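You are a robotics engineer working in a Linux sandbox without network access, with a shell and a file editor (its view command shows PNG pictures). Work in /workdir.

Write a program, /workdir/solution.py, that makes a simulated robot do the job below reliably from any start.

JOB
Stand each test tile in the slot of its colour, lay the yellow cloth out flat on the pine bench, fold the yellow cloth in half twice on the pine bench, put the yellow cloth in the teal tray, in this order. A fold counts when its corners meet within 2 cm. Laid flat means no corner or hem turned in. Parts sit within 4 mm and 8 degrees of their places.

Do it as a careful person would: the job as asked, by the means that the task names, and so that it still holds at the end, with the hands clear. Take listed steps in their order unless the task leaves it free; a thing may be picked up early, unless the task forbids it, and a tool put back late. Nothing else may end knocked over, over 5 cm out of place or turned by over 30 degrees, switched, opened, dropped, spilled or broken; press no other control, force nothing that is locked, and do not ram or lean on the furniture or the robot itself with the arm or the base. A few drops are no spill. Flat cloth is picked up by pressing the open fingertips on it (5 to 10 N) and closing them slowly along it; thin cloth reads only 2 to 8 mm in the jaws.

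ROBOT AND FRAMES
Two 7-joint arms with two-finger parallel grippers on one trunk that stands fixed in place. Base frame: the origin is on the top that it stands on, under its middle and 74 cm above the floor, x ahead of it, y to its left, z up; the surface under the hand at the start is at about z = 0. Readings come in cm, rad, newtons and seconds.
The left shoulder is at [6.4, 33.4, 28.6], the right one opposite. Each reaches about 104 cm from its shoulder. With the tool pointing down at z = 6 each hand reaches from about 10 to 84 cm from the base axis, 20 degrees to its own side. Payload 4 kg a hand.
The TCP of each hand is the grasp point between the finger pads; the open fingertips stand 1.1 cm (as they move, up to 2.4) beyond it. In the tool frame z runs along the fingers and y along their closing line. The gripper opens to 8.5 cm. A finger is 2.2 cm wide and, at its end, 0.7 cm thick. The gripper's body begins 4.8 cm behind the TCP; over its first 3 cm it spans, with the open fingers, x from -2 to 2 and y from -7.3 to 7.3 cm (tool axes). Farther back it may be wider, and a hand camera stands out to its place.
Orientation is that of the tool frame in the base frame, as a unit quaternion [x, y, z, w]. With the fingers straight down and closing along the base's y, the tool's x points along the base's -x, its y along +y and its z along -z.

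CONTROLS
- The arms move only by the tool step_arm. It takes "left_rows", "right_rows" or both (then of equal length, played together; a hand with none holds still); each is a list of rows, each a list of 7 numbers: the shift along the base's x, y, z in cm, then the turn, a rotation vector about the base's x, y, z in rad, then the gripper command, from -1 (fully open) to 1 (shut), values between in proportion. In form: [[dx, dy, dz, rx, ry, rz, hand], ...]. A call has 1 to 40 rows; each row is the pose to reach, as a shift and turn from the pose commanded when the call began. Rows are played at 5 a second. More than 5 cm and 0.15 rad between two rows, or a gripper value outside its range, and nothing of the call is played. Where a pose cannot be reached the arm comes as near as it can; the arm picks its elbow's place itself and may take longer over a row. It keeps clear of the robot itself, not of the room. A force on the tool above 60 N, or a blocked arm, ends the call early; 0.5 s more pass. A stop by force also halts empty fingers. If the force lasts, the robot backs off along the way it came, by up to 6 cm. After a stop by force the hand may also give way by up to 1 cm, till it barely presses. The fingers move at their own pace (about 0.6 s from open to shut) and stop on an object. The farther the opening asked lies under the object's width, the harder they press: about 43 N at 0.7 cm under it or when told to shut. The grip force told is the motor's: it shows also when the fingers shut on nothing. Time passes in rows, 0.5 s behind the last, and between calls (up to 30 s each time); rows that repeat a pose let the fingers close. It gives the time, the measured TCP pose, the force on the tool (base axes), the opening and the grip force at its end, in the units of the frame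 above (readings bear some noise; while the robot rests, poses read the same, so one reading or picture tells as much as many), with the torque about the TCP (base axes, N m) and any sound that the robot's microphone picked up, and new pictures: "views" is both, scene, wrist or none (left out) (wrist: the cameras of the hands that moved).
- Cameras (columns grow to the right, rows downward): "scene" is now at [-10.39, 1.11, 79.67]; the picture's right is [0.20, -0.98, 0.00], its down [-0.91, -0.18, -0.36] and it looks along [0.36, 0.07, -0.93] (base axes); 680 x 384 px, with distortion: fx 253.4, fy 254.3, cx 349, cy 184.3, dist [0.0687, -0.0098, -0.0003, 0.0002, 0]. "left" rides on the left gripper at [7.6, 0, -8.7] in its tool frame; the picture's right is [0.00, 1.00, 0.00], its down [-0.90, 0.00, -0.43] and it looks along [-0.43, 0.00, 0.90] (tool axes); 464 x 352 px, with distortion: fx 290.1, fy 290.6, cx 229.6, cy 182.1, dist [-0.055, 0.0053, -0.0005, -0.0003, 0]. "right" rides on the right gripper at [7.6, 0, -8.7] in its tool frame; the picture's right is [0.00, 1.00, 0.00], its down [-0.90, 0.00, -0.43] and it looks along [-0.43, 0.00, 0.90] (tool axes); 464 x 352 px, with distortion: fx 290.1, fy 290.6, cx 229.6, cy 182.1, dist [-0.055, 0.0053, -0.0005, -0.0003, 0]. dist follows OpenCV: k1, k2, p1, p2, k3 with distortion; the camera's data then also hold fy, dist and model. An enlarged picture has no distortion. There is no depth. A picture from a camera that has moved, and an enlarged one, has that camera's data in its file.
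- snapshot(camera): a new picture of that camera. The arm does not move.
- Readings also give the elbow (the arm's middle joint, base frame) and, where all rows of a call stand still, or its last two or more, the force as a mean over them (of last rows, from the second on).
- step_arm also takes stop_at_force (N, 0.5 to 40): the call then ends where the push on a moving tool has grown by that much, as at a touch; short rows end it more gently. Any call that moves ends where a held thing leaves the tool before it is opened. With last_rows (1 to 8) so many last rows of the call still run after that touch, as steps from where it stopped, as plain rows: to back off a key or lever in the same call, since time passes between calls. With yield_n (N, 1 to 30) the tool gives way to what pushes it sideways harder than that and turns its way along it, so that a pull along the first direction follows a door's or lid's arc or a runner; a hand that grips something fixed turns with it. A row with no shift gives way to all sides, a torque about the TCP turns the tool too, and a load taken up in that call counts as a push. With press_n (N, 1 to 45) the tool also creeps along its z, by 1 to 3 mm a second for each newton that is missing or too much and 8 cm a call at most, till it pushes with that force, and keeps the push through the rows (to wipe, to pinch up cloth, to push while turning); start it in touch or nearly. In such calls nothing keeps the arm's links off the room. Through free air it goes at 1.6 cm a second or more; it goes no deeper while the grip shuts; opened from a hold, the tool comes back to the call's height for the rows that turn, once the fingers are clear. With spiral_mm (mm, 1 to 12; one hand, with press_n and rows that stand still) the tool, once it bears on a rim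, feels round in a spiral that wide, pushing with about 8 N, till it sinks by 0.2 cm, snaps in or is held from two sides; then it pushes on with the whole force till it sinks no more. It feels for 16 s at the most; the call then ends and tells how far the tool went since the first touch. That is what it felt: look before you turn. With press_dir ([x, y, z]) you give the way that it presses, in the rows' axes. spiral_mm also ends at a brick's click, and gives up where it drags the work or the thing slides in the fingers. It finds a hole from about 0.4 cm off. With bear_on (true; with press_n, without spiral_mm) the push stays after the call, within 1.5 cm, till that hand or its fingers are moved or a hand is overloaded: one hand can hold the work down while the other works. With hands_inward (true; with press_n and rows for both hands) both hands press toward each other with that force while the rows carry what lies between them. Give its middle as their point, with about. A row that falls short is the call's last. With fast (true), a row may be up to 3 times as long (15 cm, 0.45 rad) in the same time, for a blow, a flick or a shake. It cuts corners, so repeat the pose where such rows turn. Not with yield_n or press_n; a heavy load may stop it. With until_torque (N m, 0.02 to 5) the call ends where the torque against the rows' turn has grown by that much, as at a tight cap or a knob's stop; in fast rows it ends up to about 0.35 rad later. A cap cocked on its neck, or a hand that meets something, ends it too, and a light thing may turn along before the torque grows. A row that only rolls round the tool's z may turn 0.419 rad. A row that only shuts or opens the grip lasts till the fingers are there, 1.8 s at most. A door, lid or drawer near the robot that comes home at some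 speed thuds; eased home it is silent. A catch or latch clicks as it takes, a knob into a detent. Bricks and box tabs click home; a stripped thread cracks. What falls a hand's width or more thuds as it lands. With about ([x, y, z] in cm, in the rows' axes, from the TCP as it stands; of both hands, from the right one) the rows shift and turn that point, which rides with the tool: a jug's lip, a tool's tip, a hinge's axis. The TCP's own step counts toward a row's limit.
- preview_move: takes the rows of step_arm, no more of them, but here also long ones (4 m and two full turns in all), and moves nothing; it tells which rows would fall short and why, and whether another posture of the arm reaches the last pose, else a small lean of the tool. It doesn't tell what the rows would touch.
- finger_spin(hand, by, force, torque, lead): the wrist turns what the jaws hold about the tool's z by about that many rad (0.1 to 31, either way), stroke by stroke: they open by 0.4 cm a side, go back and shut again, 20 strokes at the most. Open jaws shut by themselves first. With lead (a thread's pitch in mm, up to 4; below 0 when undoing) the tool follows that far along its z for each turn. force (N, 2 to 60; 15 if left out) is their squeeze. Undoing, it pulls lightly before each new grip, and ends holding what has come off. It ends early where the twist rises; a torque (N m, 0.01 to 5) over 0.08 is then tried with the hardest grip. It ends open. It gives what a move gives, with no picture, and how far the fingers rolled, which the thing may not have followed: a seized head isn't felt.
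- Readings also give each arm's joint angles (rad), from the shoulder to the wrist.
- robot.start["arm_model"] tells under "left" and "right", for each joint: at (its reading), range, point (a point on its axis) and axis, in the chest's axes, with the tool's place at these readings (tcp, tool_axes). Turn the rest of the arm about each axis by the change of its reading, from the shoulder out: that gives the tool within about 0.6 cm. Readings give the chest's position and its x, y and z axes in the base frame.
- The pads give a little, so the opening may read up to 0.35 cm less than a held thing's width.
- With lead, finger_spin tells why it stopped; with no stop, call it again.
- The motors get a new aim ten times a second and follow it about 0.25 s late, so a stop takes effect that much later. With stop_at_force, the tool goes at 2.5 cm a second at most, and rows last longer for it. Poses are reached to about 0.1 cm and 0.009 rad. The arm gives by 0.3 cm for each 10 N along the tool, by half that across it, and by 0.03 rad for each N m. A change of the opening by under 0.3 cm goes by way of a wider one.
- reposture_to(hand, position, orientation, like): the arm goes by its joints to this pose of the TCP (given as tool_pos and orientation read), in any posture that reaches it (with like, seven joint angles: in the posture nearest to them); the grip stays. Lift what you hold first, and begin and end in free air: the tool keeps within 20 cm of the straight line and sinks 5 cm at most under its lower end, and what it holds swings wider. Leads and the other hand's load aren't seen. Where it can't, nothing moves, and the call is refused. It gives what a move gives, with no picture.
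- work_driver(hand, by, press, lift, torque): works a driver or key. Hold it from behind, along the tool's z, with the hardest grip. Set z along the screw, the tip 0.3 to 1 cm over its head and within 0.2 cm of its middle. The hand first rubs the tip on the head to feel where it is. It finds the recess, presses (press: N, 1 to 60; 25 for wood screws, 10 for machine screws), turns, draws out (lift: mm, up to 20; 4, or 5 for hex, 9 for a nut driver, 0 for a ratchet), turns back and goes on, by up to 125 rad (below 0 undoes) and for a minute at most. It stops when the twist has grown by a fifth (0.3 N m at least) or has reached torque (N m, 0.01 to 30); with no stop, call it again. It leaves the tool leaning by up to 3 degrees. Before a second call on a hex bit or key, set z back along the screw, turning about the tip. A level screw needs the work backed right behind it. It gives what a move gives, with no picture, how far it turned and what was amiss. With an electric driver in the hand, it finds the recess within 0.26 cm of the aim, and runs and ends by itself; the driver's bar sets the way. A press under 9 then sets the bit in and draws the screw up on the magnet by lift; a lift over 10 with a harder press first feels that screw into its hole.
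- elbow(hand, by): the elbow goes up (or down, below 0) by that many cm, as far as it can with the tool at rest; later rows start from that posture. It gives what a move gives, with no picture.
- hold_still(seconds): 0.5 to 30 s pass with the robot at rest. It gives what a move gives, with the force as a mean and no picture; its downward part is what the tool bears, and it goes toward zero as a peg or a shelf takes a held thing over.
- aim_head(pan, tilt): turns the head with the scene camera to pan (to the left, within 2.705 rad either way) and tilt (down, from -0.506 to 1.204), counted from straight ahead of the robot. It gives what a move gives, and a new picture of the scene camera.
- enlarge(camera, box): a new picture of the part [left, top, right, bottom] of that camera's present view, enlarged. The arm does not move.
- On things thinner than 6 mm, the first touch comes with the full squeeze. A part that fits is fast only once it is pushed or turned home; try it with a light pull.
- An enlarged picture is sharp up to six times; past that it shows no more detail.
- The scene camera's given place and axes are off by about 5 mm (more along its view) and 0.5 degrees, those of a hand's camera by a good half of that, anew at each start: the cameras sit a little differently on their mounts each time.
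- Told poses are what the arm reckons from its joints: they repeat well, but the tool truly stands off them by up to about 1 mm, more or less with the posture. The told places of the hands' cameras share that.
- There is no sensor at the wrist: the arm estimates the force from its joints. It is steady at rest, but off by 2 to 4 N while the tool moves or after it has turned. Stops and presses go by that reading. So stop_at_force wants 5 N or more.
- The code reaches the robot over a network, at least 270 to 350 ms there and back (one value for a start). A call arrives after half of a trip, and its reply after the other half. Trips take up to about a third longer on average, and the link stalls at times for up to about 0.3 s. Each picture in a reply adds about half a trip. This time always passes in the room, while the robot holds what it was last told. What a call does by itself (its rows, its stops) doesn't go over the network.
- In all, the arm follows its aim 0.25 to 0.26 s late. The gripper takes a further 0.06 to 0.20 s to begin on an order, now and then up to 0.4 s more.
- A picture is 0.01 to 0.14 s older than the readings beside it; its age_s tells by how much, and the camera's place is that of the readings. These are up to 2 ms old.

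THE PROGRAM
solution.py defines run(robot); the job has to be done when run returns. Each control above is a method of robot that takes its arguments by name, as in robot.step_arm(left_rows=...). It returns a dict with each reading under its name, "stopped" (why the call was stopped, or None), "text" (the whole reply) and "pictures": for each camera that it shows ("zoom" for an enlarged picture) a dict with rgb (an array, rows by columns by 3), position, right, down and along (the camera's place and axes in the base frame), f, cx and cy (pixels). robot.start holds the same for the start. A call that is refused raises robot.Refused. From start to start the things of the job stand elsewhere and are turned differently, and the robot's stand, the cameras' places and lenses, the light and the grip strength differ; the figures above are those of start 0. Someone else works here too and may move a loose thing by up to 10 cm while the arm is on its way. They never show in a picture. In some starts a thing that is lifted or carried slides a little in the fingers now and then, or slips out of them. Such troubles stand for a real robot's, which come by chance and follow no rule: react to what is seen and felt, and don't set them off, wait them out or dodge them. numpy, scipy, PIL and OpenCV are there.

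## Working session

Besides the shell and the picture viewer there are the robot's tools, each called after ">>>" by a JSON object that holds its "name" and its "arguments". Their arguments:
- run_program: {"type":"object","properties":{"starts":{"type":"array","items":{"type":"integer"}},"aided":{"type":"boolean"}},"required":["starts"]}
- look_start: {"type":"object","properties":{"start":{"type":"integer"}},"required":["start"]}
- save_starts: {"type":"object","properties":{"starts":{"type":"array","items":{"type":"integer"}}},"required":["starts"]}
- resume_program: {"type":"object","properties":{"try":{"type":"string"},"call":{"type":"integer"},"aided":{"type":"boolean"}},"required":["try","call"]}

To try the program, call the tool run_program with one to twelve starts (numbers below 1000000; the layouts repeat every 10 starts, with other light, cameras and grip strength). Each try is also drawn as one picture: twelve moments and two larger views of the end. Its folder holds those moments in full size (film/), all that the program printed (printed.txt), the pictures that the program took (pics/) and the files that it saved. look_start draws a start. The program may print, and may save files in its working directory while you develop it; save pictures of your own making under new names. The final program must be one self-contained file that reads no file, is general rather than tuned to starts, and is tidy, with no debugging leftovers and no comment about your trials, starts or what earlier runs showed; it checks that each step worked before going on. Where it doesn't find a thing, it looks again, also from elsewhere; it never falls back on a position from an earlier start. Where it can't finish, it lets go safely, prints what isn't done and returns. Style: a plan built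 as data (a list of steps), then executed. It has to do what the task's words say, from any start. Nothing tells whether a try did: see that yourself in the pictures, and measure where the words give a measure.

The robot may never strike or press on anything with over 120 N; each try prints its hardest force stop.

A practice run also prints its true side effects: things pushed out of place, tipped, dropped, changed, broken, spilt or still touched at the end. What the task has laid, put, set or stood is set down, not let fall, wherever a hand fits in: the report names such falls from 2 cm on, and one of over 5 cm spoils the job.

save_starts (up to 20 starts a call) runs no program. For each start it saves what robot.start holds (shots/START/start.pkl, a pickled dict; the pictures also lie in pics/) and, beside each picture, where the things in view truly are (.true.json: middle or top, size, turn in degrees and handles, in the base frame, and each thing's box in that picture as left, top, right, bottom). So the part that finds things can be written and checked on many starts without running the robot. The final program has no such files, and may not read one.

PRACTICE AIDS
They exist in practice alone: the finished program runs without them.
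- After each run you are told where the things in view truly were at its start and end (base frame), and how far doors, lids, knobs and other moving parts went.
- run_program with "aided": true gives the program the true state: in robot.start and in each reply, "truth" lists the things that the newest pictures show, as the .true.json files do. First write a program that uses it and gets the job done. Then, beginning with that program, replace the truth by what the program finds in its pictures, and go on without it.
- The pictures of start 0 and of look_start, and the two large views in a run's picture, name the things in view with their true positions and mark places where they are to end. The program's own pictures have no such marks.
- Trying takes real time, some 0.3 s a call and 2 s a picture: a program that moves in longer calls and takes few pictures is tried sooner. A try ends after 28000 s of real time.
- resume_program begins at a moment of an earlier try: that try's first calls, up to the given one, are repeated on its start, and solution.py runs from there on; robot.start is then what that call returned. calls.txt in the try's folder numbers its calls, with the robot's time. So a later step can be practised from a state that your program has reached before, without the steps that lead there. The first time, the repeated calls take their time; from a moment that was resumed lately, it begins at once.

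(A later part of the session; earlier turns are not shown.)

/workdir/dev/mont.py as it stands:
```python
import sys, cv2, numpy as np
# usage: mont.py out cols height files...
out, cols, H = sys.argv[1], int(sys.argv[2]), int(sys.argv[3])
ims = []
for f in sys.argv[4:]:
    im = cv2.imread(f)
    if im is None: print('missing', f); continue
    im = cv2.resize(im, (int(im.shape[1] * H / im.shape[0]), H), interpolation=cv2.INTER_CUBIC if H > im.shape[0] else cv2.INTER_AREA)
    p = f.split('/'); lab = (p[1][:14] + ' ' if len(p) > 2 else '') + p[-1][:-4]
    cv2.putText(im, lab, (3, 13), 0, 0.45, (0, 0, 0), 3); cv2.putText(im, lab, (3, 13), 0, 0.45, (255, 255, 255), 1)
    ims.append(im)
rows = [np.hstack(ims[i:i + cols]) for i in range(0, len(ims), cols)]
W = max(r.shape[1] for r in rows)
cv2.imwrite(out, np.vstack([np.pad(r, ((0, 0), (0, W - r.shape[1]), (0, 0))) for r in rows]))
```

>>> {"name": "run_program", "arguments": {"starts": [60,61,62,63,64,65,66,67,68,69,70,71], "aided": true}}

```text
start 60: the program ran to its end; ended at 457 s after 143 calls; force stops 0; side effects: none; picture: runs/044_start60/film.png
truly, at the start (base frame, cm): curing rest middle [38.8, -63.7, 2.3], turned 99.0 degrees; green test tile middle [38.0, -77.0, 3.9], turned 99.0 degrees; red test tile middle [49.1, -75.3, 3.9], turned 99.0 degrees; cream test tile middle [32.5, -77.9, 3.9], turned 99.0 degrees; blue test tile middle [43.6, -76.2, 3.9], turned 99.0 degrees; yellow cloth middle [23.9, -14.1, 1.7], its own corners [[25.1, -12.3, 1.4], [36.3, -14.5, 0.9], [19.9, -20.1, 0.1], [12.4, -9.5, 0.1]], 28% lying open; pine bench top [17.0, -24.2, 0.0], turned -90.0 degrees; linen tray top [46.9, -17.4, 0.4], turned 89.0 degrees; curing leaflet middle [3.8, -61.2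, 13.3], turned 95.0 degrees; teal tray middle [46.9, -17.4, 1.3], turned 89.0 degrees; curing board middle [39.7, -69.7, 0.5], turned 99.0 degrees; blue work shorts middle [40.1, 16.9, 3.4], its own corners (two of the hem, then the upper outer ends) [[44.7, 15.9, 0.1], [43.8, 28.8, 0.1], [33.4, 28.7, 0.6], [30.8, 13.9, 0.2]], the middle of its top edge [38.1, 24.5, 0.1], 18% lying open
truly, at the end (base frame, cm): curing rest middle [38.8, -63.7, 2.3], turned 99.0 degrees; cream test tile middle [32.5, -77.9, 3.9], turned 99.0 degrees; yellow cloth middle [46.4, -17.2, 0.7], its own corners [[40.0, -23.7, 0.6], [39.9, -23.5, 0.6], [40.0, -23.7, 0.8], [40.1, -23.3, 0.5]], 25% lying open; pine bench top [17.0, -24.2, 0.0], turned -90.0 degrees; linen tray top [47.5, -16.9, 0.4], turned 90.0 degrees; blue work shorts middle [40.4, 17.0, 3.3], its own corners (two of the hem, then the upper outer ends) [[44.7, 15.9, 0.1], [43.8, 28.9, 0.1], [33.4, 28.7, 0.6], [30.8, 13.9, 0.2]], the middle of its top edge [38.1, 24.5, 0.1], 18% lying open; folded blue shorts middle [33.9, 59.5, 2.4], turned 91.0 degrees; folded blue shorts middle [34.7, 59.8, 0.8], turned 89.0 degrees; teal tray middle [47.5, -16.9, 1.3], turned 90.0 degrees
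The job is done.

start 61: the program ran to its end; ended at 342 s after 107 calls; force stops 0; side effects: none; picture: runs/044_start61/film.png
truly, at the start (base frame, cm): curing rest middle [37.5, -77.3, 2.3], turned 85.0 degrees; green test tile middle [33.5, -90.0, 3.9], turned 85.0 degrees; red test tile middle [44.6, -91.0, 3.9], turned 85.0 degrees; cream test tile middle [27.9, -89.4, 3.9], turned 85.0 degrees; blue test tile middle [39.1, -90.5, 3.9], turned 85.0 degrees; yellow cloth middle [23.9, -29.1, 1.7], its own corners [[25.1, -27.3, 1.4], [36.3, -29.5, 0.9], [19.9, -35.1, 0.1], [12.4, -24.5, 0.1]], 28% lying open; pine bench top [17.0, -39.2, 0.0], turned -90.0 degrees; linen tray top [46.8, -30.9, 0.4], turned 93.0 degrees; curing leaflet middle [9.1, -81.9, 13.3], turned 91.0 degrees; blue work shorts middle [40.1, 1.9, 3.4], its own corners (two of the hem, then the upper outer ends) [[44.7, 0.9, 0.1], [43.8, 13.8, 0.1], [33.4, 13.7, 0.6], [30.8, -1.1, 0.2]], the middle of its top edge [38.1, 9.5, 0.1], 18% lying open; teal tray middle [46.8, -30.9, 1.3], turned 93.0 degrees; curing board middle [36.9, -83.3, 0.5], turned 85.0 degrees
truly, at the end (base frame, cm): curing rest middle [37.5, -77.3, 2.3], turned 85.0 degrees; cream test tile middle [27.9, -89.4, 3.9], turned 85.0 degrees; yellow cloth middle [33.5, -28.3, 0.2], its own corners [[46.4, -13.6, 0.2], [47.2, -41.1, 0.1], [20.2, -41.6, 0.2], [20.7, -16.4, 0.1]], 94% lying open; pine bench top [17.0, -39.2, 0.0], turned -90.0 degrees; linen tray top [46.9, -57.9, 0.4], turned 90.0 degrees; blue work shorts middle [40.1, 1.9, 3.4], its own corners (two of the hem, then the upper outer ends) [[44.7, 0.9, 0.1], [43.8, 13.8, 0.1], [33.4, 13.7, 0.6], [30.8, -1.1, 0.2]],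 the middle of its top edge [38.1, 9.5, 0.1], 18% lying open; teal tray middle [46.9, -57.9, 1.3], turned 90.0 degrees; curing board middle [36.9, -83.3, 0.5], turned 85.0 degrees; curing leaflet middle [9.1, -81.9, 13.3], turned 91.0 degrees
Could not lay the cloth out flat: crash.
Not done: lay the cloth out flat; fold the cloth in half; fold the cloth in half again; slide the tray back; put the cloth in the tray.

start 62: the program ran to its end; ended at 387 s after 118 calls; force stops 0; side effects: none; picture: runs/044_start62/film.png
truly, at the start (base frame, cm): curing rest middle [41.4, -61.9, 2.3], turned 82.0 degrees; green test tile middle [36.8, -74.4, 3.9], turned 82.0 degrees; red test tile middle [47.8, -76.0, 3.9], turned 82.0 degrees; cream test tile middle [31.2, -73.6, 3.9], turned 82.0 degrees; blue test tile middle [42.3, -75.2, 3.9], turned 82.0 degrees; yellow cloth middle [23.9, -14.1, 1.7], its own corners [[25.1, -12.3, 1.4], [36.3, -14.5, 0.9], [19.9, -20.1, 0.1], [12.4, -9.5, 0.1]], 28% lying open; pine bench top [17.0, -24.2, 0.0], turned -90.0 degrees; linen tray top [45.5, -18.0, 0.4], turned 90.0 degrees; curing leaflet middle [10.6, -63.7, 13.3], turned 100.0 degrees; teal tray middle [45.5, -18.0, 1.3], turned 90.0 degrees; blue work shorts middle [40.1, 16.9, 3.4], its own corners (two of the hem, then the upper outer ends) [[44.7, 15.9, 0.1], [43.8, 28.8, 0.1], [33.4, 28.7, 0.6], [30.8, 13.9, 0.2]], the middle of its top edge [38.1, 24.5, 0.1], 18% lying open; curing board middle [40.5, -67.9, 0.5], turned 82.0 degrees
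truly, at the end (base frame, cm): curing rest middle [41.4, -61.9, 2.3], turned 82.0 degrees; cream test tile middle [31.2, -73.6, 3.9], turned 82.0 degrees; yellow cloth middle [46.7, -18.2, 0.6], its own corners [[40.7, -24.8, 0.5], [40.4, -24.5, 0.5], [40.7, -24.5, 0.7], [40.3, -24.7, 0.8]], 27% lying open; pine bench top [17.0, -24.2, 0.0], turned -90.0 degrees; linen tray top [47.8, -17.8, 0.4], turned 90.0 degrees; blue work shorts middle [40.4, 17.0, 3.3], its own corners (two of the hem, then the upper outer ends) [[44.7, 15.9, 0.1], [43.8, 28.9, 0.1], [33.4, 28.7, 0.6], [30.8, 13.9, 0.2]], the middle of its top edge [38.1, 24.5, 0.1], 18% lying open; teal tray middle [47.8, -17.8, 1.3], turned 90.0 degrees; folded blue shorts middle [33.9, 59.5, 2.4], turned 91.0 degrees; folded blue shorts middle [34.7, 59.8, 0.8], turned 89.0 degrees
The job is done.

start 63: the program ran to its end; ended at 445 s after 131 calls; force stops 0; side effects: none; picture: runs/044_start63/film.png
truly, at the start (base frame, cm): curing rest middle [42.1, -60.9, 2.3], turned 88.0 degrees; green test tile middle [38.8, -73.8, 3.9], turned 88.0 degrees; red test tile middle [50.0, -74.2, 3.9], turned 88.0 degrees; cream test tile middle [33.2, -73.6, 3.9], turned 88.0 degrees; blue test tile middle [44.4, -74.0, 3.9], turned 88.0 degrees; yellow cloth middle [23.9, -14.1, 1.7], its own corners [[25.1, -12.3, 1.4], [36.3, -14.5, 0.9], [19.9, -20.1, 0.1], [12.4, -9.5, 0.1]], 28% lying open; pine bench top [17.0, -24.2, 0.0], turned -90.0 degrees; linen tray top [47.2, -14.5, 0.4], turned 89.0 degrees; curing leaflet middle [8.7, -62.9, 13.3], turned 109.0 degrees; curing board middle [41.9, -66.9, 0.5], turned 88.0 degrees; teal tray middle [47.2, -14.5, 1.3], turned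 89.0 degrees; blue work shorts middle [40.1, 16.9, 3.4], its own corners (two of the hem, then the upper outer ends) [[44.7, 15.9, 0.1], [43.8, 28.8, 0.1], [33.4, 28.7, 0.6], [30.8, 13.9, 0.2]], the middle of its top edge [38.1, 24.5, 0.1], 18% lying open
truly, at the end (base frame, cm): curing rest middle [42.1, -60.9, 2.3], turned 88.0 degrees; cream test tile middle [33.2, -73.6, 3.9], turned 88.0 degrees; yellow cloth middle [46.7, -15.0, 0.7], its own corners [[40.6, -21.3, 2.4], [40.7, -21.5, 0.5], [40.3, -21.5, 0.5], [39.9, -21.0, 0.5]], 26% lying open; pine bench top [17.0, -24.2, 0.0], turned -90.0 degrees; linen tray top [48.0, -14.6, 0.4], turned 90.0 degrees; blue work shorts middle [40.4, 17.0, 3.3], its own corners (two of the hem, then the upper outer ends) [[44.7, 15.9, 0.1], [43.8, 28.9, 0.1], [33.4, 28.7, 0.6], [30.8, 13.9, 0.2]], the middle of its top edge [38.1, 24.5, 0.1], 18% lying open; folded blue shorts middle [33.9, 59.5, 2.4], turned 91.0 degrees; folded blue shorts middle [34.7, 59.8, 0.8], turned 89.0 degrees; teal tray middle [48.0, -14.6, 1.3], turned 90.0 degrees
The job is done.

start 64: the program ran to its end; ended at 643 s after 189 calls; force stops 0; side effects: none; picture: runs/044_start64/film.png
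truly, at the start (base frame, cm): curing rest middle [37.9, -75.7, 2.3], turned 92.0 degrees; green test tile middle [35.6, -88.8, 3.9], turned 92.0 degrees; red test tile middle [46.8, -88.4, 3.9], turned 92.0 degrees; cream test tile middle [30.0, -89.1, 3.9], turned 92.0 degrees; blue test tile middle [41.2, -88.6, 3.9], turned 92.0 degrees; yellow cloth middle [23.9, -29.1, 1.7], its own corners [[25.1, -27.3, 1.4], [36.3, -29.6, 1.0], [19.9, -35.1, 0.1], [12.4, -24.5, 0.1]], 28% lying open; pine bench top [17.0, -39.2, 0.0], turned -90.0 degrees; linen tray top [45.7, -32.9, 0.4], turned 88.0 degrees; curing leaflet middle [5.8, -74.9, 13.3], turned 104.0 degrees; blue work shorts middle [40.1, 1.9, 3.4], its own corners (two of the hem, then the upper outer ends) [[44.7, 0.9, 0.1], [43.8, 13.8, 0.1], [33.4, 13.7, 0.6], [30.8, -1.1, 0.2]], the middle of its top edge [38.1, 9.5, 0.1], 18% lying open; curing board middle [38.2, -81.7, 0.5], turned 92.0 degrees
truly, at the end (base frame, cm): curing rest middle [37.9, -75.7, 2.3], turned 92.0 degrees; green test tile middle [35.6, -88.8, 3.9], turned 92.0 degrees; cream test tile middle [30.0, -89.1, 3.9], turned 92.0 degrees; yellow cloth middle [26.1, -32.8, 0.3], its own corners [[19.3, -39.2, 0.1], [20.8, -39.3, 0.1], [19.9, -39.8, 0.2], [19.3, -38.7, 0.2]], 27% lying open; pine bench top [17.0, -39.2, 0.0], turned -90.0 degrees; teal tray middle [45.8, -56.9, 1.3], turned 90.0 degrees; blue work shorts middle [40.4, 2.1, 3.2], its own corners (two of the hem, then the upper outer ends) [[44.7, 0.9, 0.1], [43.7, 14.0, 0.1], [33.3, 13.7, 0.6], [30.8, -1.1, 0.2]], the middle of its top edge [38.1, 9.5, 0.1], 18% lying open; curing board middle [38.2, -81.7, 0.5], turned 92.0 degrees; curing leaflet middle [5.8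, -74.9, 13.3], turned 104.0 degrees
Could not fold the cloth in half again: time cap.
Not done: fold the cloth in half again; slide the tray back; put the cloth in the tray.

start 65: the program ran to its end; ended at 619 s after 186 calls; force stops 0; side effects: none; picture: runs/044_start65/film.png
truly, at the start (base frame, cm): curing rest middle [42.7, -63.4, 2.3], turned 60.0 degrees; green test tile middle [33.7, -73.3, 3.9], turned 60.0 degrees; red test tile middle [43.4, -78.9, 3.9], turned 60.0 degrees; cream test tile middle [28.9, -70.4, 3.9], turned 60.0 degrees; blue test tile middle [38.6, -76.1, 3.9], turned 60.0 degrees; yellow cloth middle [23.9, -14.1, 1.7], its own corners [[25.1, -12.3, 1.4], [36.4, -14.5, 0.9], [19.9, -20.1, 0.1], [12.4, -9.5, 0.1]], 28% lying open; pine bench top [17.0, -24.2, 0.0], turned -90.0 degrees; linen tray top [45.5, -18.0, 0.4], turned 90.0 degrees; curing leaflet middle [9.7, -67.9, 13.3], turned 94.0 degrees; blue work shorts middle [40.1, 16.9, 3.4], its own corners (two of the hem, then the upper outer ends) [[44.7, 15.9, 0.1], [43.8, 28.8, 0.1], [33.4, 28.7, 0.6], [30.8, 13.9, 0.2]], the middle of its top edge [38.1, 24.5, 0.1], 18% lying open; curing board middle [39.7, -68.6, 0.5], turned 60.0 degrees; teal tray middle [45.5, -18.0, 1.3], turned 90.0 degrees
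truly, at the end (base frame, cm): curing rest middle [42.7, -63.4, 2.3], turned 60.0 degrees; green test tile middle [33.7, -73.3, 3.9], turned 60.0 degrees; cream test tile middle [28.9, -70.4, 3.9], turned 60.0 degrees; yellow cloth middle [38.5, -12.3, 0.2], its own corners [[24.7, 1.6, 0.1], [25.2, -26.0, 0.3], [51.9, -24.9, 1.1], [52.2, 0.8, 0.1]], 98% lying open; pine bench top [17.0, -24.2, 0.0], turned -90.0 degrees; linen tray top [45.9, -39.9, 0.4], turned 90.0 degrees; teal tray middle [45.9, -39.9, 1.3], turned 90.0 degrees; blue work shorts middle [40.5, 17.2, 3.2], its own corners (two of the hem, then the upper outer ends) [[44.7, 15.9, 0.1], [43.7, 29.1, 0.1], [33.3, 28.7, 0.6], [30.8, 13.9, 0.2]], the middle of its top edge [38.1, 24.5, 0.1], 18% lying open; curing board middle [39.7, -68.6, 0.5], turned 60.0 degrees
Could not fold the cloth in half again: the cloth does not lie square.
Could not lay the cloth out flat: time cap.
Not done: lay the cloth out flat; fold the cloth in half; fold the cloth in half again; slide the tray back; put the cloth in the tray.

start 66: the program ran to its end; ended at 414 s after 128 calls; force stops 0; side effects: none; picture: runs/044_start66/film.png
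truly, at the start (base frame, cm): curing rest middle [41.9, -60.8, 2.3], turned 88.0 degrees; green test tile middle [38.6, -73.7, 3.9], turned 88.0 degrees; red test tile middle [49.8, -74.1, 3.9], turned 88.0 degrees; cream test tile middle [33.0, -73.5, 3.9], turned 88.0 degrees; blue test tile middle [44.2, -73.9, 3.9], turned 88.0 degrees; yellow cloth middle [23.9, -14.1, 1.7], its own corners [[25.1, -12.3, 1.4], [36.3, -14.5, 0.9], [19.9, -20.1, 0.1], [12.4, -9.5, 0.1]], 28% lying open; pine bench top [17.0, -24.2, 0.0], turned -90.0 degrees; linen tray top [45.5, -18.0, 0.4], turned 90.0 degrees; curing leaflet middle [13.5, -63.6, 13.3], turned 87.0 degrees; teal tray middle [45.5, -18.0, 1.3], turned 90.0 degrees; blue work shorts middle [40.1, 16.9, 3.4], its own corners (two of the hem, then the upper outer ends) [[44.7, 15.9, 0.1], [43.8, 28.8, 0.1], [33.4, 28.7, 0.6], [30.8, 13.9, 0.2]], the middle of its top edge [38.1, 24.5, 0.1], 18% lying open; curing board middle [41.7, -66.8, 0.5], turned 88.0 degrees
truly, at the end (base frame, cm): curing rest middle [41.9, -60.8, 2.3], turned 88.0 degrees; yellow cloth middle [47.8, -18.2, 0.8], its own corners [[42.1, -24.8, 0.5], [41.4, -24.7, 0.5], [41.3, -25.0, 1.1], [44.2, -25.0, 1.0]], 26% lying open; pine bench top [17.0, -24.2, 0.0], turned -90.0 degrees; linen tray top [48.3, -17.8, 0.4], turned 90.0 degrees; blue work shorts middle [40.4, 17.1, 3.3], its own corners (two of the hem, then the upper outer ends) [[44.7, 15.9, 0.1], [43.8, 28.9, 0.1], [33.4, 28.7, 0.6], [30.8, 13.9, 0.2]], the middle of its top edge [38.1, 24.5, 0.1], 18% lying open; teal tray middle [48.3, -17.8, 1.3], turned 90.0 degrees; folded blue shorts middle [33.9, 59.5, 2.4], turned 91.0 degrees; folded blue shorts middle [34.7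, 59.8, 0.8], turned 89.0 degrees
The job is done.

start 67: the program ran to its end; ended at 444 s after 132 calls; force stops 0; side effects: none; picture: runs/044_start67/film.png
truly, at the start (base frame, cm): curing rest middle [39.8, -63.8, 2.3], turned 96.0 degrees; green test tile middle [38.4, -77.0, 3.9], turned 96.0 degrees; red test tile middle [49.5, -75.8, 3.9], turned 96.0 degrees; cream test tile middle [32.8, -77.5, 3.9], turned 96.0 degrees; blue test tile middle [43.9, -76.4, 3.9], turned 96.0 degrees; yellow cloth middle [23.9, -14.1, 1.7], its own corners [[25.1, -12.3, 1.4], [36.3, -14.5, 0.9], [19.9, -20.1, 0.1], [12.4, -9.5, 0.1]], 28% lying open; pine bench top [17.0, -24.2, 0.0], turned -90.0 degrees; linen tray top [46.8, -17.4, 0.4], turned 92.0 degrees; curing leaflet middle [7.5, -63.2, 13.3], turned 80.0 degrees; blue work shorts middle [40.1, 16.9, 3.4], its own corners (two of the hem, then the upper outer ends) [[44.7, 15.9, 0.1], [43.8, 28.8, 0.1], [33.4, 28.7, 0.6], [30.8, 13.9, 0.2]], the middle of its top edge [38.1, 24.5, 0.1], 18% lying open; teal tray middle [46.8, -17.4, 1.3], turned 92.0 degrees; curing board middle [40.4, -69.7, 0.5], turned 96.0 degrees
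truly, at the end (base frame, cm): curing rest middle [39.8, -63.8, 2.3], turned 96.0 degrees; cream test tile middle [32.8, -77.5, 3.9], turned 96.0 degrees; yellow cloth middle [46.6, -17.8, 0.7], its own corners [[40.1, -24.4, 0.5], [41.1, -24.3, 0.5], [40.2, -24.3, 1.7], [40.4, -24.4, 0.6]], 26% lying open; pine bench top [17.0, -24.2, 0.0], turned -90.0 degrees; linen tray top [47.7, -17.4, 0.4], turned 90.0 degrees; blue work shorts middle [40.3, 17.0, 3.3], its own corners (two of the hem, then the upper outer ends) [[44.7, 15.9, 0.1], [43.8, 28.8, 0.1], [33.4, 28.7, 0.6], [30.8, 13.9, 0.2]], the middle of its top edge [38.1, 24.5, 0.1], 18% lying open; folded blue shorts middle [33.9, 59.5, 2.4], turned 91.0 degrees; teal tray middle [47.7, -17.4, 1.3], turned 90.0 degrees; folded blue shorts middle [34.7, 59.8, 0.8], turned 89.0 degrees
The job is done.

start 68: the program ran to its end; ended at 608 s after 193 calls; force stops 0; side effects: none; picture: runs/044_start68/film.png
truly, at the start (base frame, cm): curing rest middle [38.5, -77.0, 2.3], turned 88.0 degrees; green test tile middle [35.4, -90.0, 3.9], turned 88.0 degrees; red test tile middle [46.5, -90.3, 3.9], turned 88.0 degrees; cream test tile middle [29.8, -89.8, 3.9], turned 88.0 degrees; blue test tile middle [40.9, -90.1, 3.9], turned 88.0 degrees; yellow cloth middle [23.9, -29.1, 1.7], its own corners [[25.1, -27.3, 1.4], [36.5, -29.5, 0.9], [19.9, -35.1, 0.1], [12.4, -24.5, 0.1]], 28% lying open; pine bench top [17.0, -39.2, 0.0], turned -90.0 degrees; linen tray top [45.9, -34.2, 0.4], turned 93.0 degrees; curing leaflet middle [3.4, -68.5, 13.3], turned 105.0 degrees; blue work shorts middle [40.1, 1.9, 3.4], its own corners (two of the hem, then the upper outer ends)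 [[44.7, 0.9, 0.1], [43.8, 13.8, 0.1], [33.4, 13.7, 0.6], [30.8, -1.1, 0.2]], the middle of its top edge [38.1, 9.5, 0.1], 18% lying open; curing board middle [38.3, -83.0, 0.5], turned 88.0 degrees
truly, at the end (base frame, cm): curing rest middle [38.5, -77.0, 2.3], turned 88.0 degrees; green test tile middle [35.4, -90.0, 3.9], turned 88.0 degrees; cream test tile middle [29.8, -89.8, 3.9], turned 88.0 degrees; blue test tile middle [40.9, -90.1, 3.9], turned 88.0 degrees; yellow cloth middle [41.9, -29.2, 0.2], its own corners [[52.5, -42.7, 0.1], [53.5, -16.7, 1.1], [27.8, -16.1, 0.1], [33.8, -38.8, 0.1]], 90% lying open; pine bench top [17.0, -39.2, 0.0], turned -90.0 degrees; linen tray top [45.9, -58.5, 0.4], turned 90.0 degrees; teal tray middle [45.9, -58.5, 1.3], turned 90.0 degrees; blue work shorts middle [40.1, 1.9, 3.4], its own corners (two of the hem, then the upper outer ends) [[44.7, 0.9, 0.1], [43.8, 13.8, 0.1], [33.4, 13.7, 0.6], [30.8, -1.1, 0.2]], the middle of its top edge [38.1, 9.5, 0.1], 18% lying open; curing board middle [38.3, -83.0, 0.5], turned 88.0 degrees
Could not lay the cloth out flat: time cap.
Not done: lay the cloth out flat; fold the cloth in half; fold the cloth in half again; slide the tray back; put the cloth in the tray.

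start 69: the program ran to its end; ended at 389 s after 117 calls; force stops 0; side effects: none; picture: runs/044_start69/film.png
truly, at the start (base frame, cm): curing rest middle [38.6, -63.2, 2.3], turned 84.0 degrees; green test tile middle [34.3, -75.8, 3.9], turned 84.0 degrees; red test tile middle [45.5, -77.1, 3.9], turned 84.0 degrees; cream test tile middle [28.8, -75.2, 3.9], turned 84.0 degrees; blue test tile middle [39.9, -76.4, 3.9], turned 84.0 degrees; yellow cloth middle [23.9, -14.1, 1.7], its own corners [[25.1, -12.3, 1.4], [36.3, -14.5, 0.9], [19.9, -20.1, 0.1], [12.4, -9.5, 0.1]], 28% lying open; pine bench top [17.0, -24.2, 0.0], turned -90.0 degrees; linen tray top [46.8, -18.6, 0.4], turned 92.0 degrees; curing leaflet middle [1.5, -63.5, 13.3], turned 71.0 degrees; curing board middle [37.9, -69.2, 0.5], turned 84.0 degrees; blue work shorts middle [40.1, 16.9, 3.4], its own corners (two of the hem, then the upper outer ends) [[44.7, 15.9, 0.1], [43.8, 28.8, 0.1], [33.4, 28.7, 0.6], [30.8, 13.9, 0.2]], the middle of its top edge [38.1, 24.5, 0.1], 18% lying open; teal tray middle [46.8, -18.6, 1.3], turned 92.0 degrees
truly, at the end (base frame, cm): curing rest middle [38.6, -63.2, 2.3], turned 84.0 degrees; green test tile middle [34.3, -75.8, 3.9], turned 84.0 degrees; cream test tile middle [28.8, -75.2, 3.9], turned 84.0 degrees; yellow cloth middle [46.7, -18.8, 0.7], its own corners [[40.2, -25.5, 0.7], [41.0, -25.0, 0.5], [40.1, -25.1, 0.5], [40.0, -25.2, 0.7]], 27% lying open; pine bench top [17.0, -24.2, 0.0], turned -90.0 degrees; linen tray top [47.8, -18.6, 0.4], turned 90.0 degrees; blue work shorts middle [40.3, 17.0, 3.3], its own corners (two of the hem, then the upper outer ends) [[44.7, 15.9, 0.1], [43.8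, 28.9, 0.1], [33.4, 28.7, 0.6], [30.8, 13.9, 0.2]], the middle of its top edge [38.1, 24.5, 0.1], 18% lying open; teal tray middle [47.8, -18.6, 1.3], turned 90.0 degrees; folded blue shorts middle [33.9, 59.5, 2.4], turned 91.0 degrees; folded blue shorts middle [34.7, 59.8, 0.8], turned 89.0 degrees
The job is done.

start 70: the program ran to its end; ended at 608 s after 189 calls; force stops 0; side effects: none; picture: runs/044_start70/film.png
truly, at the start (base frame, cm): curing rest middle [38.8, -63.7, 2.3], turned 99.0 degrees; green test tile middle [38.0, -77.0, 3.9], turned 99.0 degrees; red test tile middle [49.1, -75.3, 3.9], turned 99.0 degrees; cream test tile middle [32.5, -77.9, 3.9], turned 99.0 degrees; blue test tile middle [43.6, -76.2, 3.9], turned 99.0 degrees; yellow cloth middle [23.9, -14.1, 1.7], its own corners [[25.1, -12.3, 1.4], [36.3, -14.5, 0.9], [19.9, -20.1, 0.1], [12.4, -9.5, 0.1]], 28% lying open; pine bench top [17.0, -24.2, 0.0], turned -90.0 degrees; linen tray top [46.9, -17.4, 0.4], turned 89.0 degrees; curing leaflet middle [3.8, -61.2, 13.3], turned 95.0 degrees; curing board middle [39.7, -69.7, 0.5], turned 99.0 degrees; teal tray middle [46.9, -17.4, 1.3], turned 89.0 degrees; blue work shorts middle [40.1, 16.9, 3.4], its own corners (two of the hem, then the upper outer ends) [[44.7, 15.9, 0.1], [43.8, 28.8, 0.1], [33.4, 28.7, 0.6], [30.8, 13.9, 0.2]], the middle of its top edge [38.1, 24.5, 0.1], 18% lying open
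truly, at the end (base frame, cm): curing rest middle [38.8, -63.7, 2.3], turned 99.0 degrees; green test tile middle [38.0, -77.0, 3.9], turned 99.0 degrees; cream test tile middle [32.5, -77.9, 3.9], turned 99.0 degrees; yellow cloth middle [46.8, -17.1, 0.7], its own corners [[40.4, -23.6, 0.7], [40.4, -23.6, 0.6], [40.8, -23.5, 0.5], [40.8, -23.0, 0.8]], 27% lying open; pine bench top [17.0, -24.2, 0.0], turned -90.0 degrees; linen tray top [47.8, -16.6, 0.4], turned 90.0 degrees; teal tray middle [47.8, -16.6, 1.3], turned 90.0 degrees; blue work shorts middle [40.3, 16.9, 3.2], its own corners (two of the hem, then the upper outer ends) [[44.7, 15.9, 0.1], [43.8, 28.9, 0.1], [33.3, 28.7, 0.6], [30.8, 13.9, 0.2]], the middle of its top edge [38.1, 24.5, 0.1], 18% lying open
Could not put the cloth in the tray: time cap.
Not done: put the cloth in the tray.

start 71: the program ran to its end; ended at 628 s after 196 calls; force stops 0; side effects: none; picture: runs/044_start71/film.png
truly, at the start (base frame, cm): curing rest middle [37.5, -77.3, 2.3], turned 85.0 degrees; green test tile middle [33.5, -90.0, 3.9], turned 85.0 degrees; red test tile middle [44.7, -91.0, 3.9], turned 85.0 degrees; cream test tile middle [27.9, -89.4, 3.9], turned 85.0 degrees; blue test tile middle [39.1, -90.5, 3.9], turned 85.0 degrees; yellow cloth middle [23.9, -29.1, 1.7], its own corners [[25.1, -27.3, 1.4], [36.3, -29.5, 0.9], [19.9, -35.1, 0.1], [12.4, -24.5, 0.1]], 28% lying open; pine bench top [17.0, -39.2, 0.0], turned -90.0 degrees; linen tray top [46.8, -30.9, 0.4], turned 93.0 degrees; curing leaflet middle [9.1, -81.9, 13.3], turned 91.0 degrees; blue work shorts middle [40.1, 1.9, 3.4], its own corners (two of the hem, then the upper outer ends) [[44.7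, 0.9, 0.1], [43.8, 13.8, 0.1], [33.4, 13.7, 0.6], [30.8, -1.1, 0.2]], the middle of its top edge [38.1, 9.5, 0.1], 18% lying open; curing board middle [36.9, -83.3, 0.5], turned 85.0 degrees
truly, at the end (base frame, cm): curing rest middle [37.5, -77.3, 2.3], turned 85.0 degrees; cream test tile middle [27.9, -89.4, 3.9], turned 85.0 degrees; yellow cloth middle [25.7, -34.6, 0.7], its own corners [[27.2, -18.0, 0.1], [20.3, -34.4, 2.0], [22.0, -47.3, 2.7], [28.0, -28.3, 0.9]], 42% lying open; pine bench top [17.0, -39.2, 0.0], turned -90.0 degrees; linen tray top [46.6, -57.9, 0.4], turned 90.0 degrees; teal tray middle [46.6, -57.9, 1.3], turned 90.0 degrees; folded blue shorts middle [33.9, 44.5, 2.4], turned 91.0 degrees; folded blue shorts middle [34.7, 44.8, 0.8], turned 89.0 degrees; curing leaflet middle [9.1, -81.9, 13.3], turned 91.0 degrees; blue work shorts middle [40.1, 1.9, 3.4], its own corners (two of the hem, then the upper outer ends) [[44.7, 0.9, 0.1], [43.8, 13.8, 0.1], [33.4, 13.7, 0.6], [30.8, -1.1, 0.2]], the middle of its top edge [38.1, 9.5, 0.1], 18% lying open; curing board middle [36.9, -83.3, 0.5], turned 85.0 degrees
Could not lay the cloth out flat: time cap.
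Not done: lay the cloth out flat; fold the cloth in half; fold the cloth in half again; slide the tray back; put the cloth in the tray.
```

```bash
cd /workdir; for d in runs/044_*; do echo "== $d $(grep -m1 ^GAP $d/log.txt)"; grep "^RES" $d/log.txt | cut -c5-190; grep -A1 "pinch_layers " $d/log.txt | grep "raise_ridge" | sed -E 's/.*l\[.*\] g([0-9.]+) .*r\[.*\] g([0-9.]+) .*/L\1 R\2/' | tr '\n' ';'; echo; done; grep -A25 Traceback runs/044_start61/log.txt | tail -18
```

```text
== runs/044_start60 GAP 5.2
flat 9 286.8 open 0.99 sides [27.4, 26.8, 27.3, 27.3] diag 38.8 38.2 z [0.1, 0.8, 0.1, 0.5]
fold1 329.0 top-bottom R,L [[0.5, -0.1], [-0.3, -0.3]] open 0.52 sides [27.4, 0.4, 27.3, 0.7] d
fold2 399.9 spread 0.7 BO BI TI TO [[0.4, 0.2, 0.1], [0.0, -0.1, 0.1], [-0.3, 0.1, 0.1], [-0.2, -0.1, 0.3]]
stow 451.7 spread 0.5 BO BI TI TO [[0.1, 0.2, 0.5], [0.0, -0.1, 0.6], [-0.1, 0.1, 0.6], [0.0, -0.1, 0.8]] corners off tray middle [-7.5 -6.7]
L0.00 R0.40;L0.25 R0.40;
== runs/044_start61 GAP 5.6
flat FAILED Refused('row 1 steps farther than a row can; nothing moved')
flat 11 335.8 open 0.90 sides [27.6, 27.3, 25.0, 24.7] diag 38.1 35.8 z [0.1, 0.1, 0.1, 1.9]

== runs/044_start62 GAP 5.2
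flat 9 245.3 open 0.99 sides [27.0, 26.7, 27.3, 27.3] diag 37.8 38.8 z [0.1, 0.1, 0.1, 0.1]
fold1 287.1 top-bottom R,L [[-0.6, 0.4], [-0.3, 0.8]] open 0.52 sides [0.7, 26.7, 0.9, 27.1] d
fold2 329.8 spread 1.4 BO BI TI TO [[0.7, -0.4, 0.1], [-0.4, 0.5, 0.1], [-0.1, 0.2, 0.3], [-0.3, -0.2, 0.4]]
stow 382.1 spread 0.5 BO BI TI TO [[0.2, -0.2, 0.5], [-0.1, 0.1, 0.5], [0.2, 0.1, 0.7], [-0.2, -0.1, 0.8]] corners off tray middle [-7.3 -6.8]
L0.23 R0.27;
== runs/044_start63 GAP 5.6
flat 10 309.4 open 0.98 sides [27.1, 27.4, 26.5, 27.0] diag 38.3 38.0 z [0.7, 0.5, 0.1, 0.4]
fold1 346.2 top-bottom R,L [[0.1, 0.1], [-0.2, -0.1]] open 0.51 sides [26.9, 0.4, 27.0, 1.1] d
fold2 387.2 spread 1.8 BO BI TI TO [[0.4, -0.3, 0.1], [-0.0, -0.2, 0.1], [-0.5, 0.5, 0.1], [0.2, -0.1, 1.7]]
stow 439.7 spread 2.0 BO BI TI TO [[0.3, -0.2, 0.5], [-0.1, -0.2, 0.5], [-0.5, 0.3, 0.5], [0.2, 0.0, 2.4]] corners off tray middle [-7.6 -6.7]
L0.24 R0.41;
== runs/044_start64 GAP 5.6
flat 20 544.1 open 0.97 sides [27.4, 26.6, 27.3, 27.0] diag 39.3 37.3 z [0.1, 0.1, 0.1, 0.1]
fold1 592.3 top-bottom R,L [[0.0, 1.3], [-0.2, 0.7]] open 0.52 sides [1.3, 26.6, 0.7, 27.3] d
fold2 FAILED Trouble('time cap')
fold2 637.8 spread 1.6 BO BI TI TO [[1.0, -0.0, 0.1], [-0.5, 0.0, 0.1], [-0.5, 0.5, 0.2], [0.1, -0.5, 0.2]]
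L0.23 R0.33;
== runs/044_start65 GAP 5.6
flat 8 209.2 open 0.99 sides [27.3, 27.1, 27.1, 27.5] diag 38.8 38.3 z [0.1, 0.1, 0.1, 0.1]
fold1 252.7 top-bottom R,L [[0.3, -0.3], [-0.1, -0.7]] open 0.52 sides [27.7, 0.4, 27.3, 0.7] d
fold2 FAILED Askew('the cloth does not lie square')
fold2 356.5 spread 1.9 BO BI TI TO [[0.4, 0.1, 0.1], [-0.5, 0.4, 0.1], [-0.9, -0.1, 0.2], [0.9, -0.5, 0.4]]
flat FAILED Trouble('time cap')
flat 22 614.5 open 0.98 sides [27.6, 26.7, 25.7, 27.5] diag 38.0 38.0 z [0.1, 0.3, 1.1, 0.1]
L0.19 R0.19;L0.25 R0.28;
== runs/044_start66 GAP 5.2
flat 9 256.6 open 0.99 sides [27.0, 26.9, 27.5, 27.3] diag 38.5 38.4 z [0.1, 0.1, 0.1, 0.1]
fold1 297.4 top-bottom R,L [[0.2, 0.1], [-0.1, -0.5]] open 0.52 sides [0.2, 27.5, 0.5, 27.0] d
fold2 340.6 spread 1.4 BO BI TI TO [[0.4, -0.1, 0.1], [-0.6, 0.5, 0.1], [-0.5, -0.2, 0.7], [0.6, -0.1, 0.5]]
stow 409.2 spread 2.9 BO BI TI TO [[-0.1, 0.1, 0.5], [-0.9, 0.2, 0.5], [-1.0, -0.1, 1.1], [2.0, -0.1, 1.0]] corners off tray middle [-6.  -7.1]
L0.23 R0.32;
== runs/044_start67 GAP 5.6
flat 9 222.1 open 0.97 sides [27.5, 27.0, 27.1, 27.1] diag 38.8 38.1 z [0.1, 0.1, 0.4, 0.8]
fold1 258.2 top-bottom R,L [[0.4, 0.6], [0.1, 0.3]] open 0.52 sides [0.7, 27.2, 1.0, 27.4] d
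fold2 388.1 spread 1.8 BO BI TI TO [[1.0, 0.0, 0.1], [-0.5, 0.1, 0.1], [-0.3, 0.0, 0.1], [-0.2, -0.1, 1.5]]
stow 439.4 spread 1.5 BO BI TI TO [[0.6, 0.1, 0.5], [-0.4, -0.0, 0.5], [-0.1, -0.0, 0.6], [-0.2, 0.1, 1.7]] corners off tray middle [-7.2 -7. ]
L0.21 R0.21;L0.21 R0.21;L0.21 R0.28;
== runs/044_start68 GAP 5.6
flat FAILED Trouble('time cap')
flat 20 601.8 open 0.90 sides [26.0, 25.7, 23.5, 19.1] diag 36.3 29.6 z [0.1, 1.1, 0.1, 0.1]

== runs/044_start69 GAP 5.2
flat 9 246.5 open 0.98 sides [26.7, 27.3, 27.6, 27.3] diag 39.0 38.0 z [0.1, 0.1, 0.1, 0.1]
fold1 285.5 top-bottom R,L [[-0.0, 1.6], [-0.1, 0.2]] open 0.52 sides [26.4, 1.6, 27.8, 0.2] d
fold2 332.1 spread 1.4 BO BI TI TO [[1.0, 0.3, 0.1], [-0.4, 0.1, 0.1], [-0.4, 0.0, 0.2], [-0.1, -0.4, 0.3]]
stow 383.8 spread 1.0 BO BI TI TO [[0.7, 0.2, 0.5], [-0.2, 0.1, 0.5], [-0.3, 0.0, 0.7], [-0.1, -0.3, 0.7]] corners off tray middle [-7.5 -6.6]
L0.28 R0.32;
== runs/044_start70 GAP 5.2
flat 20 466.0 open 0.99 sides [27.2, 27.3, 27.1, 26.8] diag 38.3 38.4 z [0.1, 0.1, 0.3, 0.1]
fold1 512.1 top-bottom R,L [[0.2, 0.3], [0.4, -0.6]] open 0.53 sides [27.6, 0.5, 26.7, 0.7] d
fold2 557.6 spread 1.1 BO BI TI TO [[0.6, -0.1, 0.1], [-0.2, -0.1, 0.2], [-0.5, -0.0, 0.2], [0.1, 0.4, 0.4]]
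stow FAILED Trouble('time cap')
stow 604.0 spread 0.7 BO BI TI TO [[0.2, -0.1, 0.5], [-0.2, -0.2, 0.6], [-0.2, -0.2, 0.7], [0.2, 0.4, 0.8]] corners off tray middle [-7.2 -6.8]
L0.27 R0.34;
== runs/044_start71 GAP 5.2
flat FAILED Trouble('time cap')
flat 20 623.8 open 0.42 sides [17.9, 12.9, 19.9, 10.4] diag 29.8 9.9 z [0.1, 2.0, 2.7, 0.9]

    touch(job, cloth, *tuck)
    ~~~~~^^^^^^^^^^^^^^^^^^^
  File "solution.py", line 1370, in untuck
    rig.press({hand: opening(station(-4.3, 0.4), outward, min(depth + 2.8, 5.5), 0.05)}, 8)
    ~~~~~~~~~^^^^^^^^^^^^^^^^^^^^^^^^^^^^^^^^^^^^^^^^^^^^^^^^^^^^^^^^^^^^^^^^^^^^^^^^^^^^^^
  File "solution.py", line 210, in press
    return self.play(tracks, press_n=force + float(np.clip(idle, -2, 7)), **options)
           ~~~~~~~~~^^^^^^^^^^^^^^^^^^^^^^^^^^^^^^^^^^^^^^^^^^^^^^^^^^^^^^^^^^^^^^^^
  File "solution.py", line 195, in play
    reply = self.call('step_arm', **rows, **options)
  File "solution.py", line 1620, in _logged
    try: r = _call(self, control, **k)
             ~~~~~^^^^^^^^^^^^^^^^^^^^
  File "solution.py", line 183, in call
    reply = getattr(self.robot, control)(**arguments)
           ~~~~~~~~~~~~^^
```

```bash
cd /workdir; cat dev/seq.py | head -30; sed -i "s/'pinch'/'gather'/g" dev/seq.py; python3 dev/seq.py runs/044_start{61,64,68,70,71,65} | cut -c1-1500
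```

```text
import re,sys
for f in sys.argv[1:]:
    out=[];act=''
    for l in open(f+'/log.txt'):
        if l.startswith('RES flat'): out.append('FLAT |')
        if l.startswith('== cloth'):
            m=re.search(r'misfit \[\s*(\S+)\s+(\S+?)\s*\] open (\S+)',l)
            if m: out.append(act+(' %s'%m[3][1:] if float(m[3])<0.85 else ' %s(%.1f,%.2f)'%(m[3][1:] if m[3][0]=='0' else '1.',float(m[1]),float(m[2]))))
            act=''
        elif l.startswith('#'):
            w=l.split()[2]
            for k,s in (('lay_by_hold','H'),('lay_by_point','P'),('tug','T'),('unpinch','miss'),('untuck','U'),('stroke','S')):
                if k in w and s not in act: act+=s
        elif 'MOVED' in l: act+='mv'
    print(f[5:],' '.join(out))
044_start61  .28 P .39  .39 H .36 miss .36 P .48 H .84 T .92(0.8,0.13) T .95(0.7,0.26) S .95(0.7,0.32) T .96(0.5,0.22) FLAT | FLAT |
044_start64  .28 P .39 P .30  .30 H .61 miss .60 miss .63 miss .65 H .84 T .88(3.4,0.68) T .92(3.8,0.27) S .92(3.9,0.41) T .93(3.4,0.29) U .93(1.7,0.39) T .94(1.2,0.33) S .94(1.2,0.38) U .89(1.9,0.49) T .95(1.2,0.33) T .98(1.1,0.11) T .97(0.8,0.09) FLAT |  .97(0.9,0.09)  .52  .52
044_start68  .28 P .32  .32 H .42 P .36 miss .34 miss .35 miss .37 H .36 H .48 miss .45 H .71 H .79 T .85(3.1,0.82) T .86(3.5,0.92) S .84 H .85(3.3,0.34) T .89(2.6,0.40) T .89(2.6,0.35) S .89(2.6,0.38) FLAT | FLAT |
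044_start70  .28 P .44  .44 H .63 H .63 H .69 H .91(3.8,0.90) T .96(3.5,0.73) T .96(3.1,0.64) S .96(3.2,0.55) T .97(3.1,0.55) U .99(1.4,0.16) T .99(1.5,0.10) S .98(1.7,0.10) U .97(2.9,0.26) T 1.(1.9,0.08) S .99(1.8,0.10) T 1.(1.8,0.09) U .98(2.9,0.26) T .99(1.1,0.08) FLAT |  .99(1.1,0.09)  .53  .53  .27  .27  .27
044_start71  .28 P .34  .34 H .52 H .67 H .58 miss .59 H .56 H .60 P .49 H .82 T .86(4.3,0.53) T .84 T .85(3.2,0.62) T .84 T .85(3.1,0.62) T .85(3.5,0.66) H .46 miss .48 miss .49 FLAT | FLAT |
044_start65  .28 P .27  .27 P .55  .55 H .68 H .94(1.0,0.26) T .99(0.7,0.12) FLAT |  .99(0.6,0.09)  .52  .52 miss .51  .28  .28 P .33 P .52 H .45 H .62 H .69 H .78 T .87(1.2,0.30) T .98(1.0,0.10) FLAT | FLAT |
```

```bash
cd /workdir; python3 dev/mont.py tmp/m.png 10 190 runs/044_start68/c*.png runs/044_start71/c*.png
```

```text
(no output)
```

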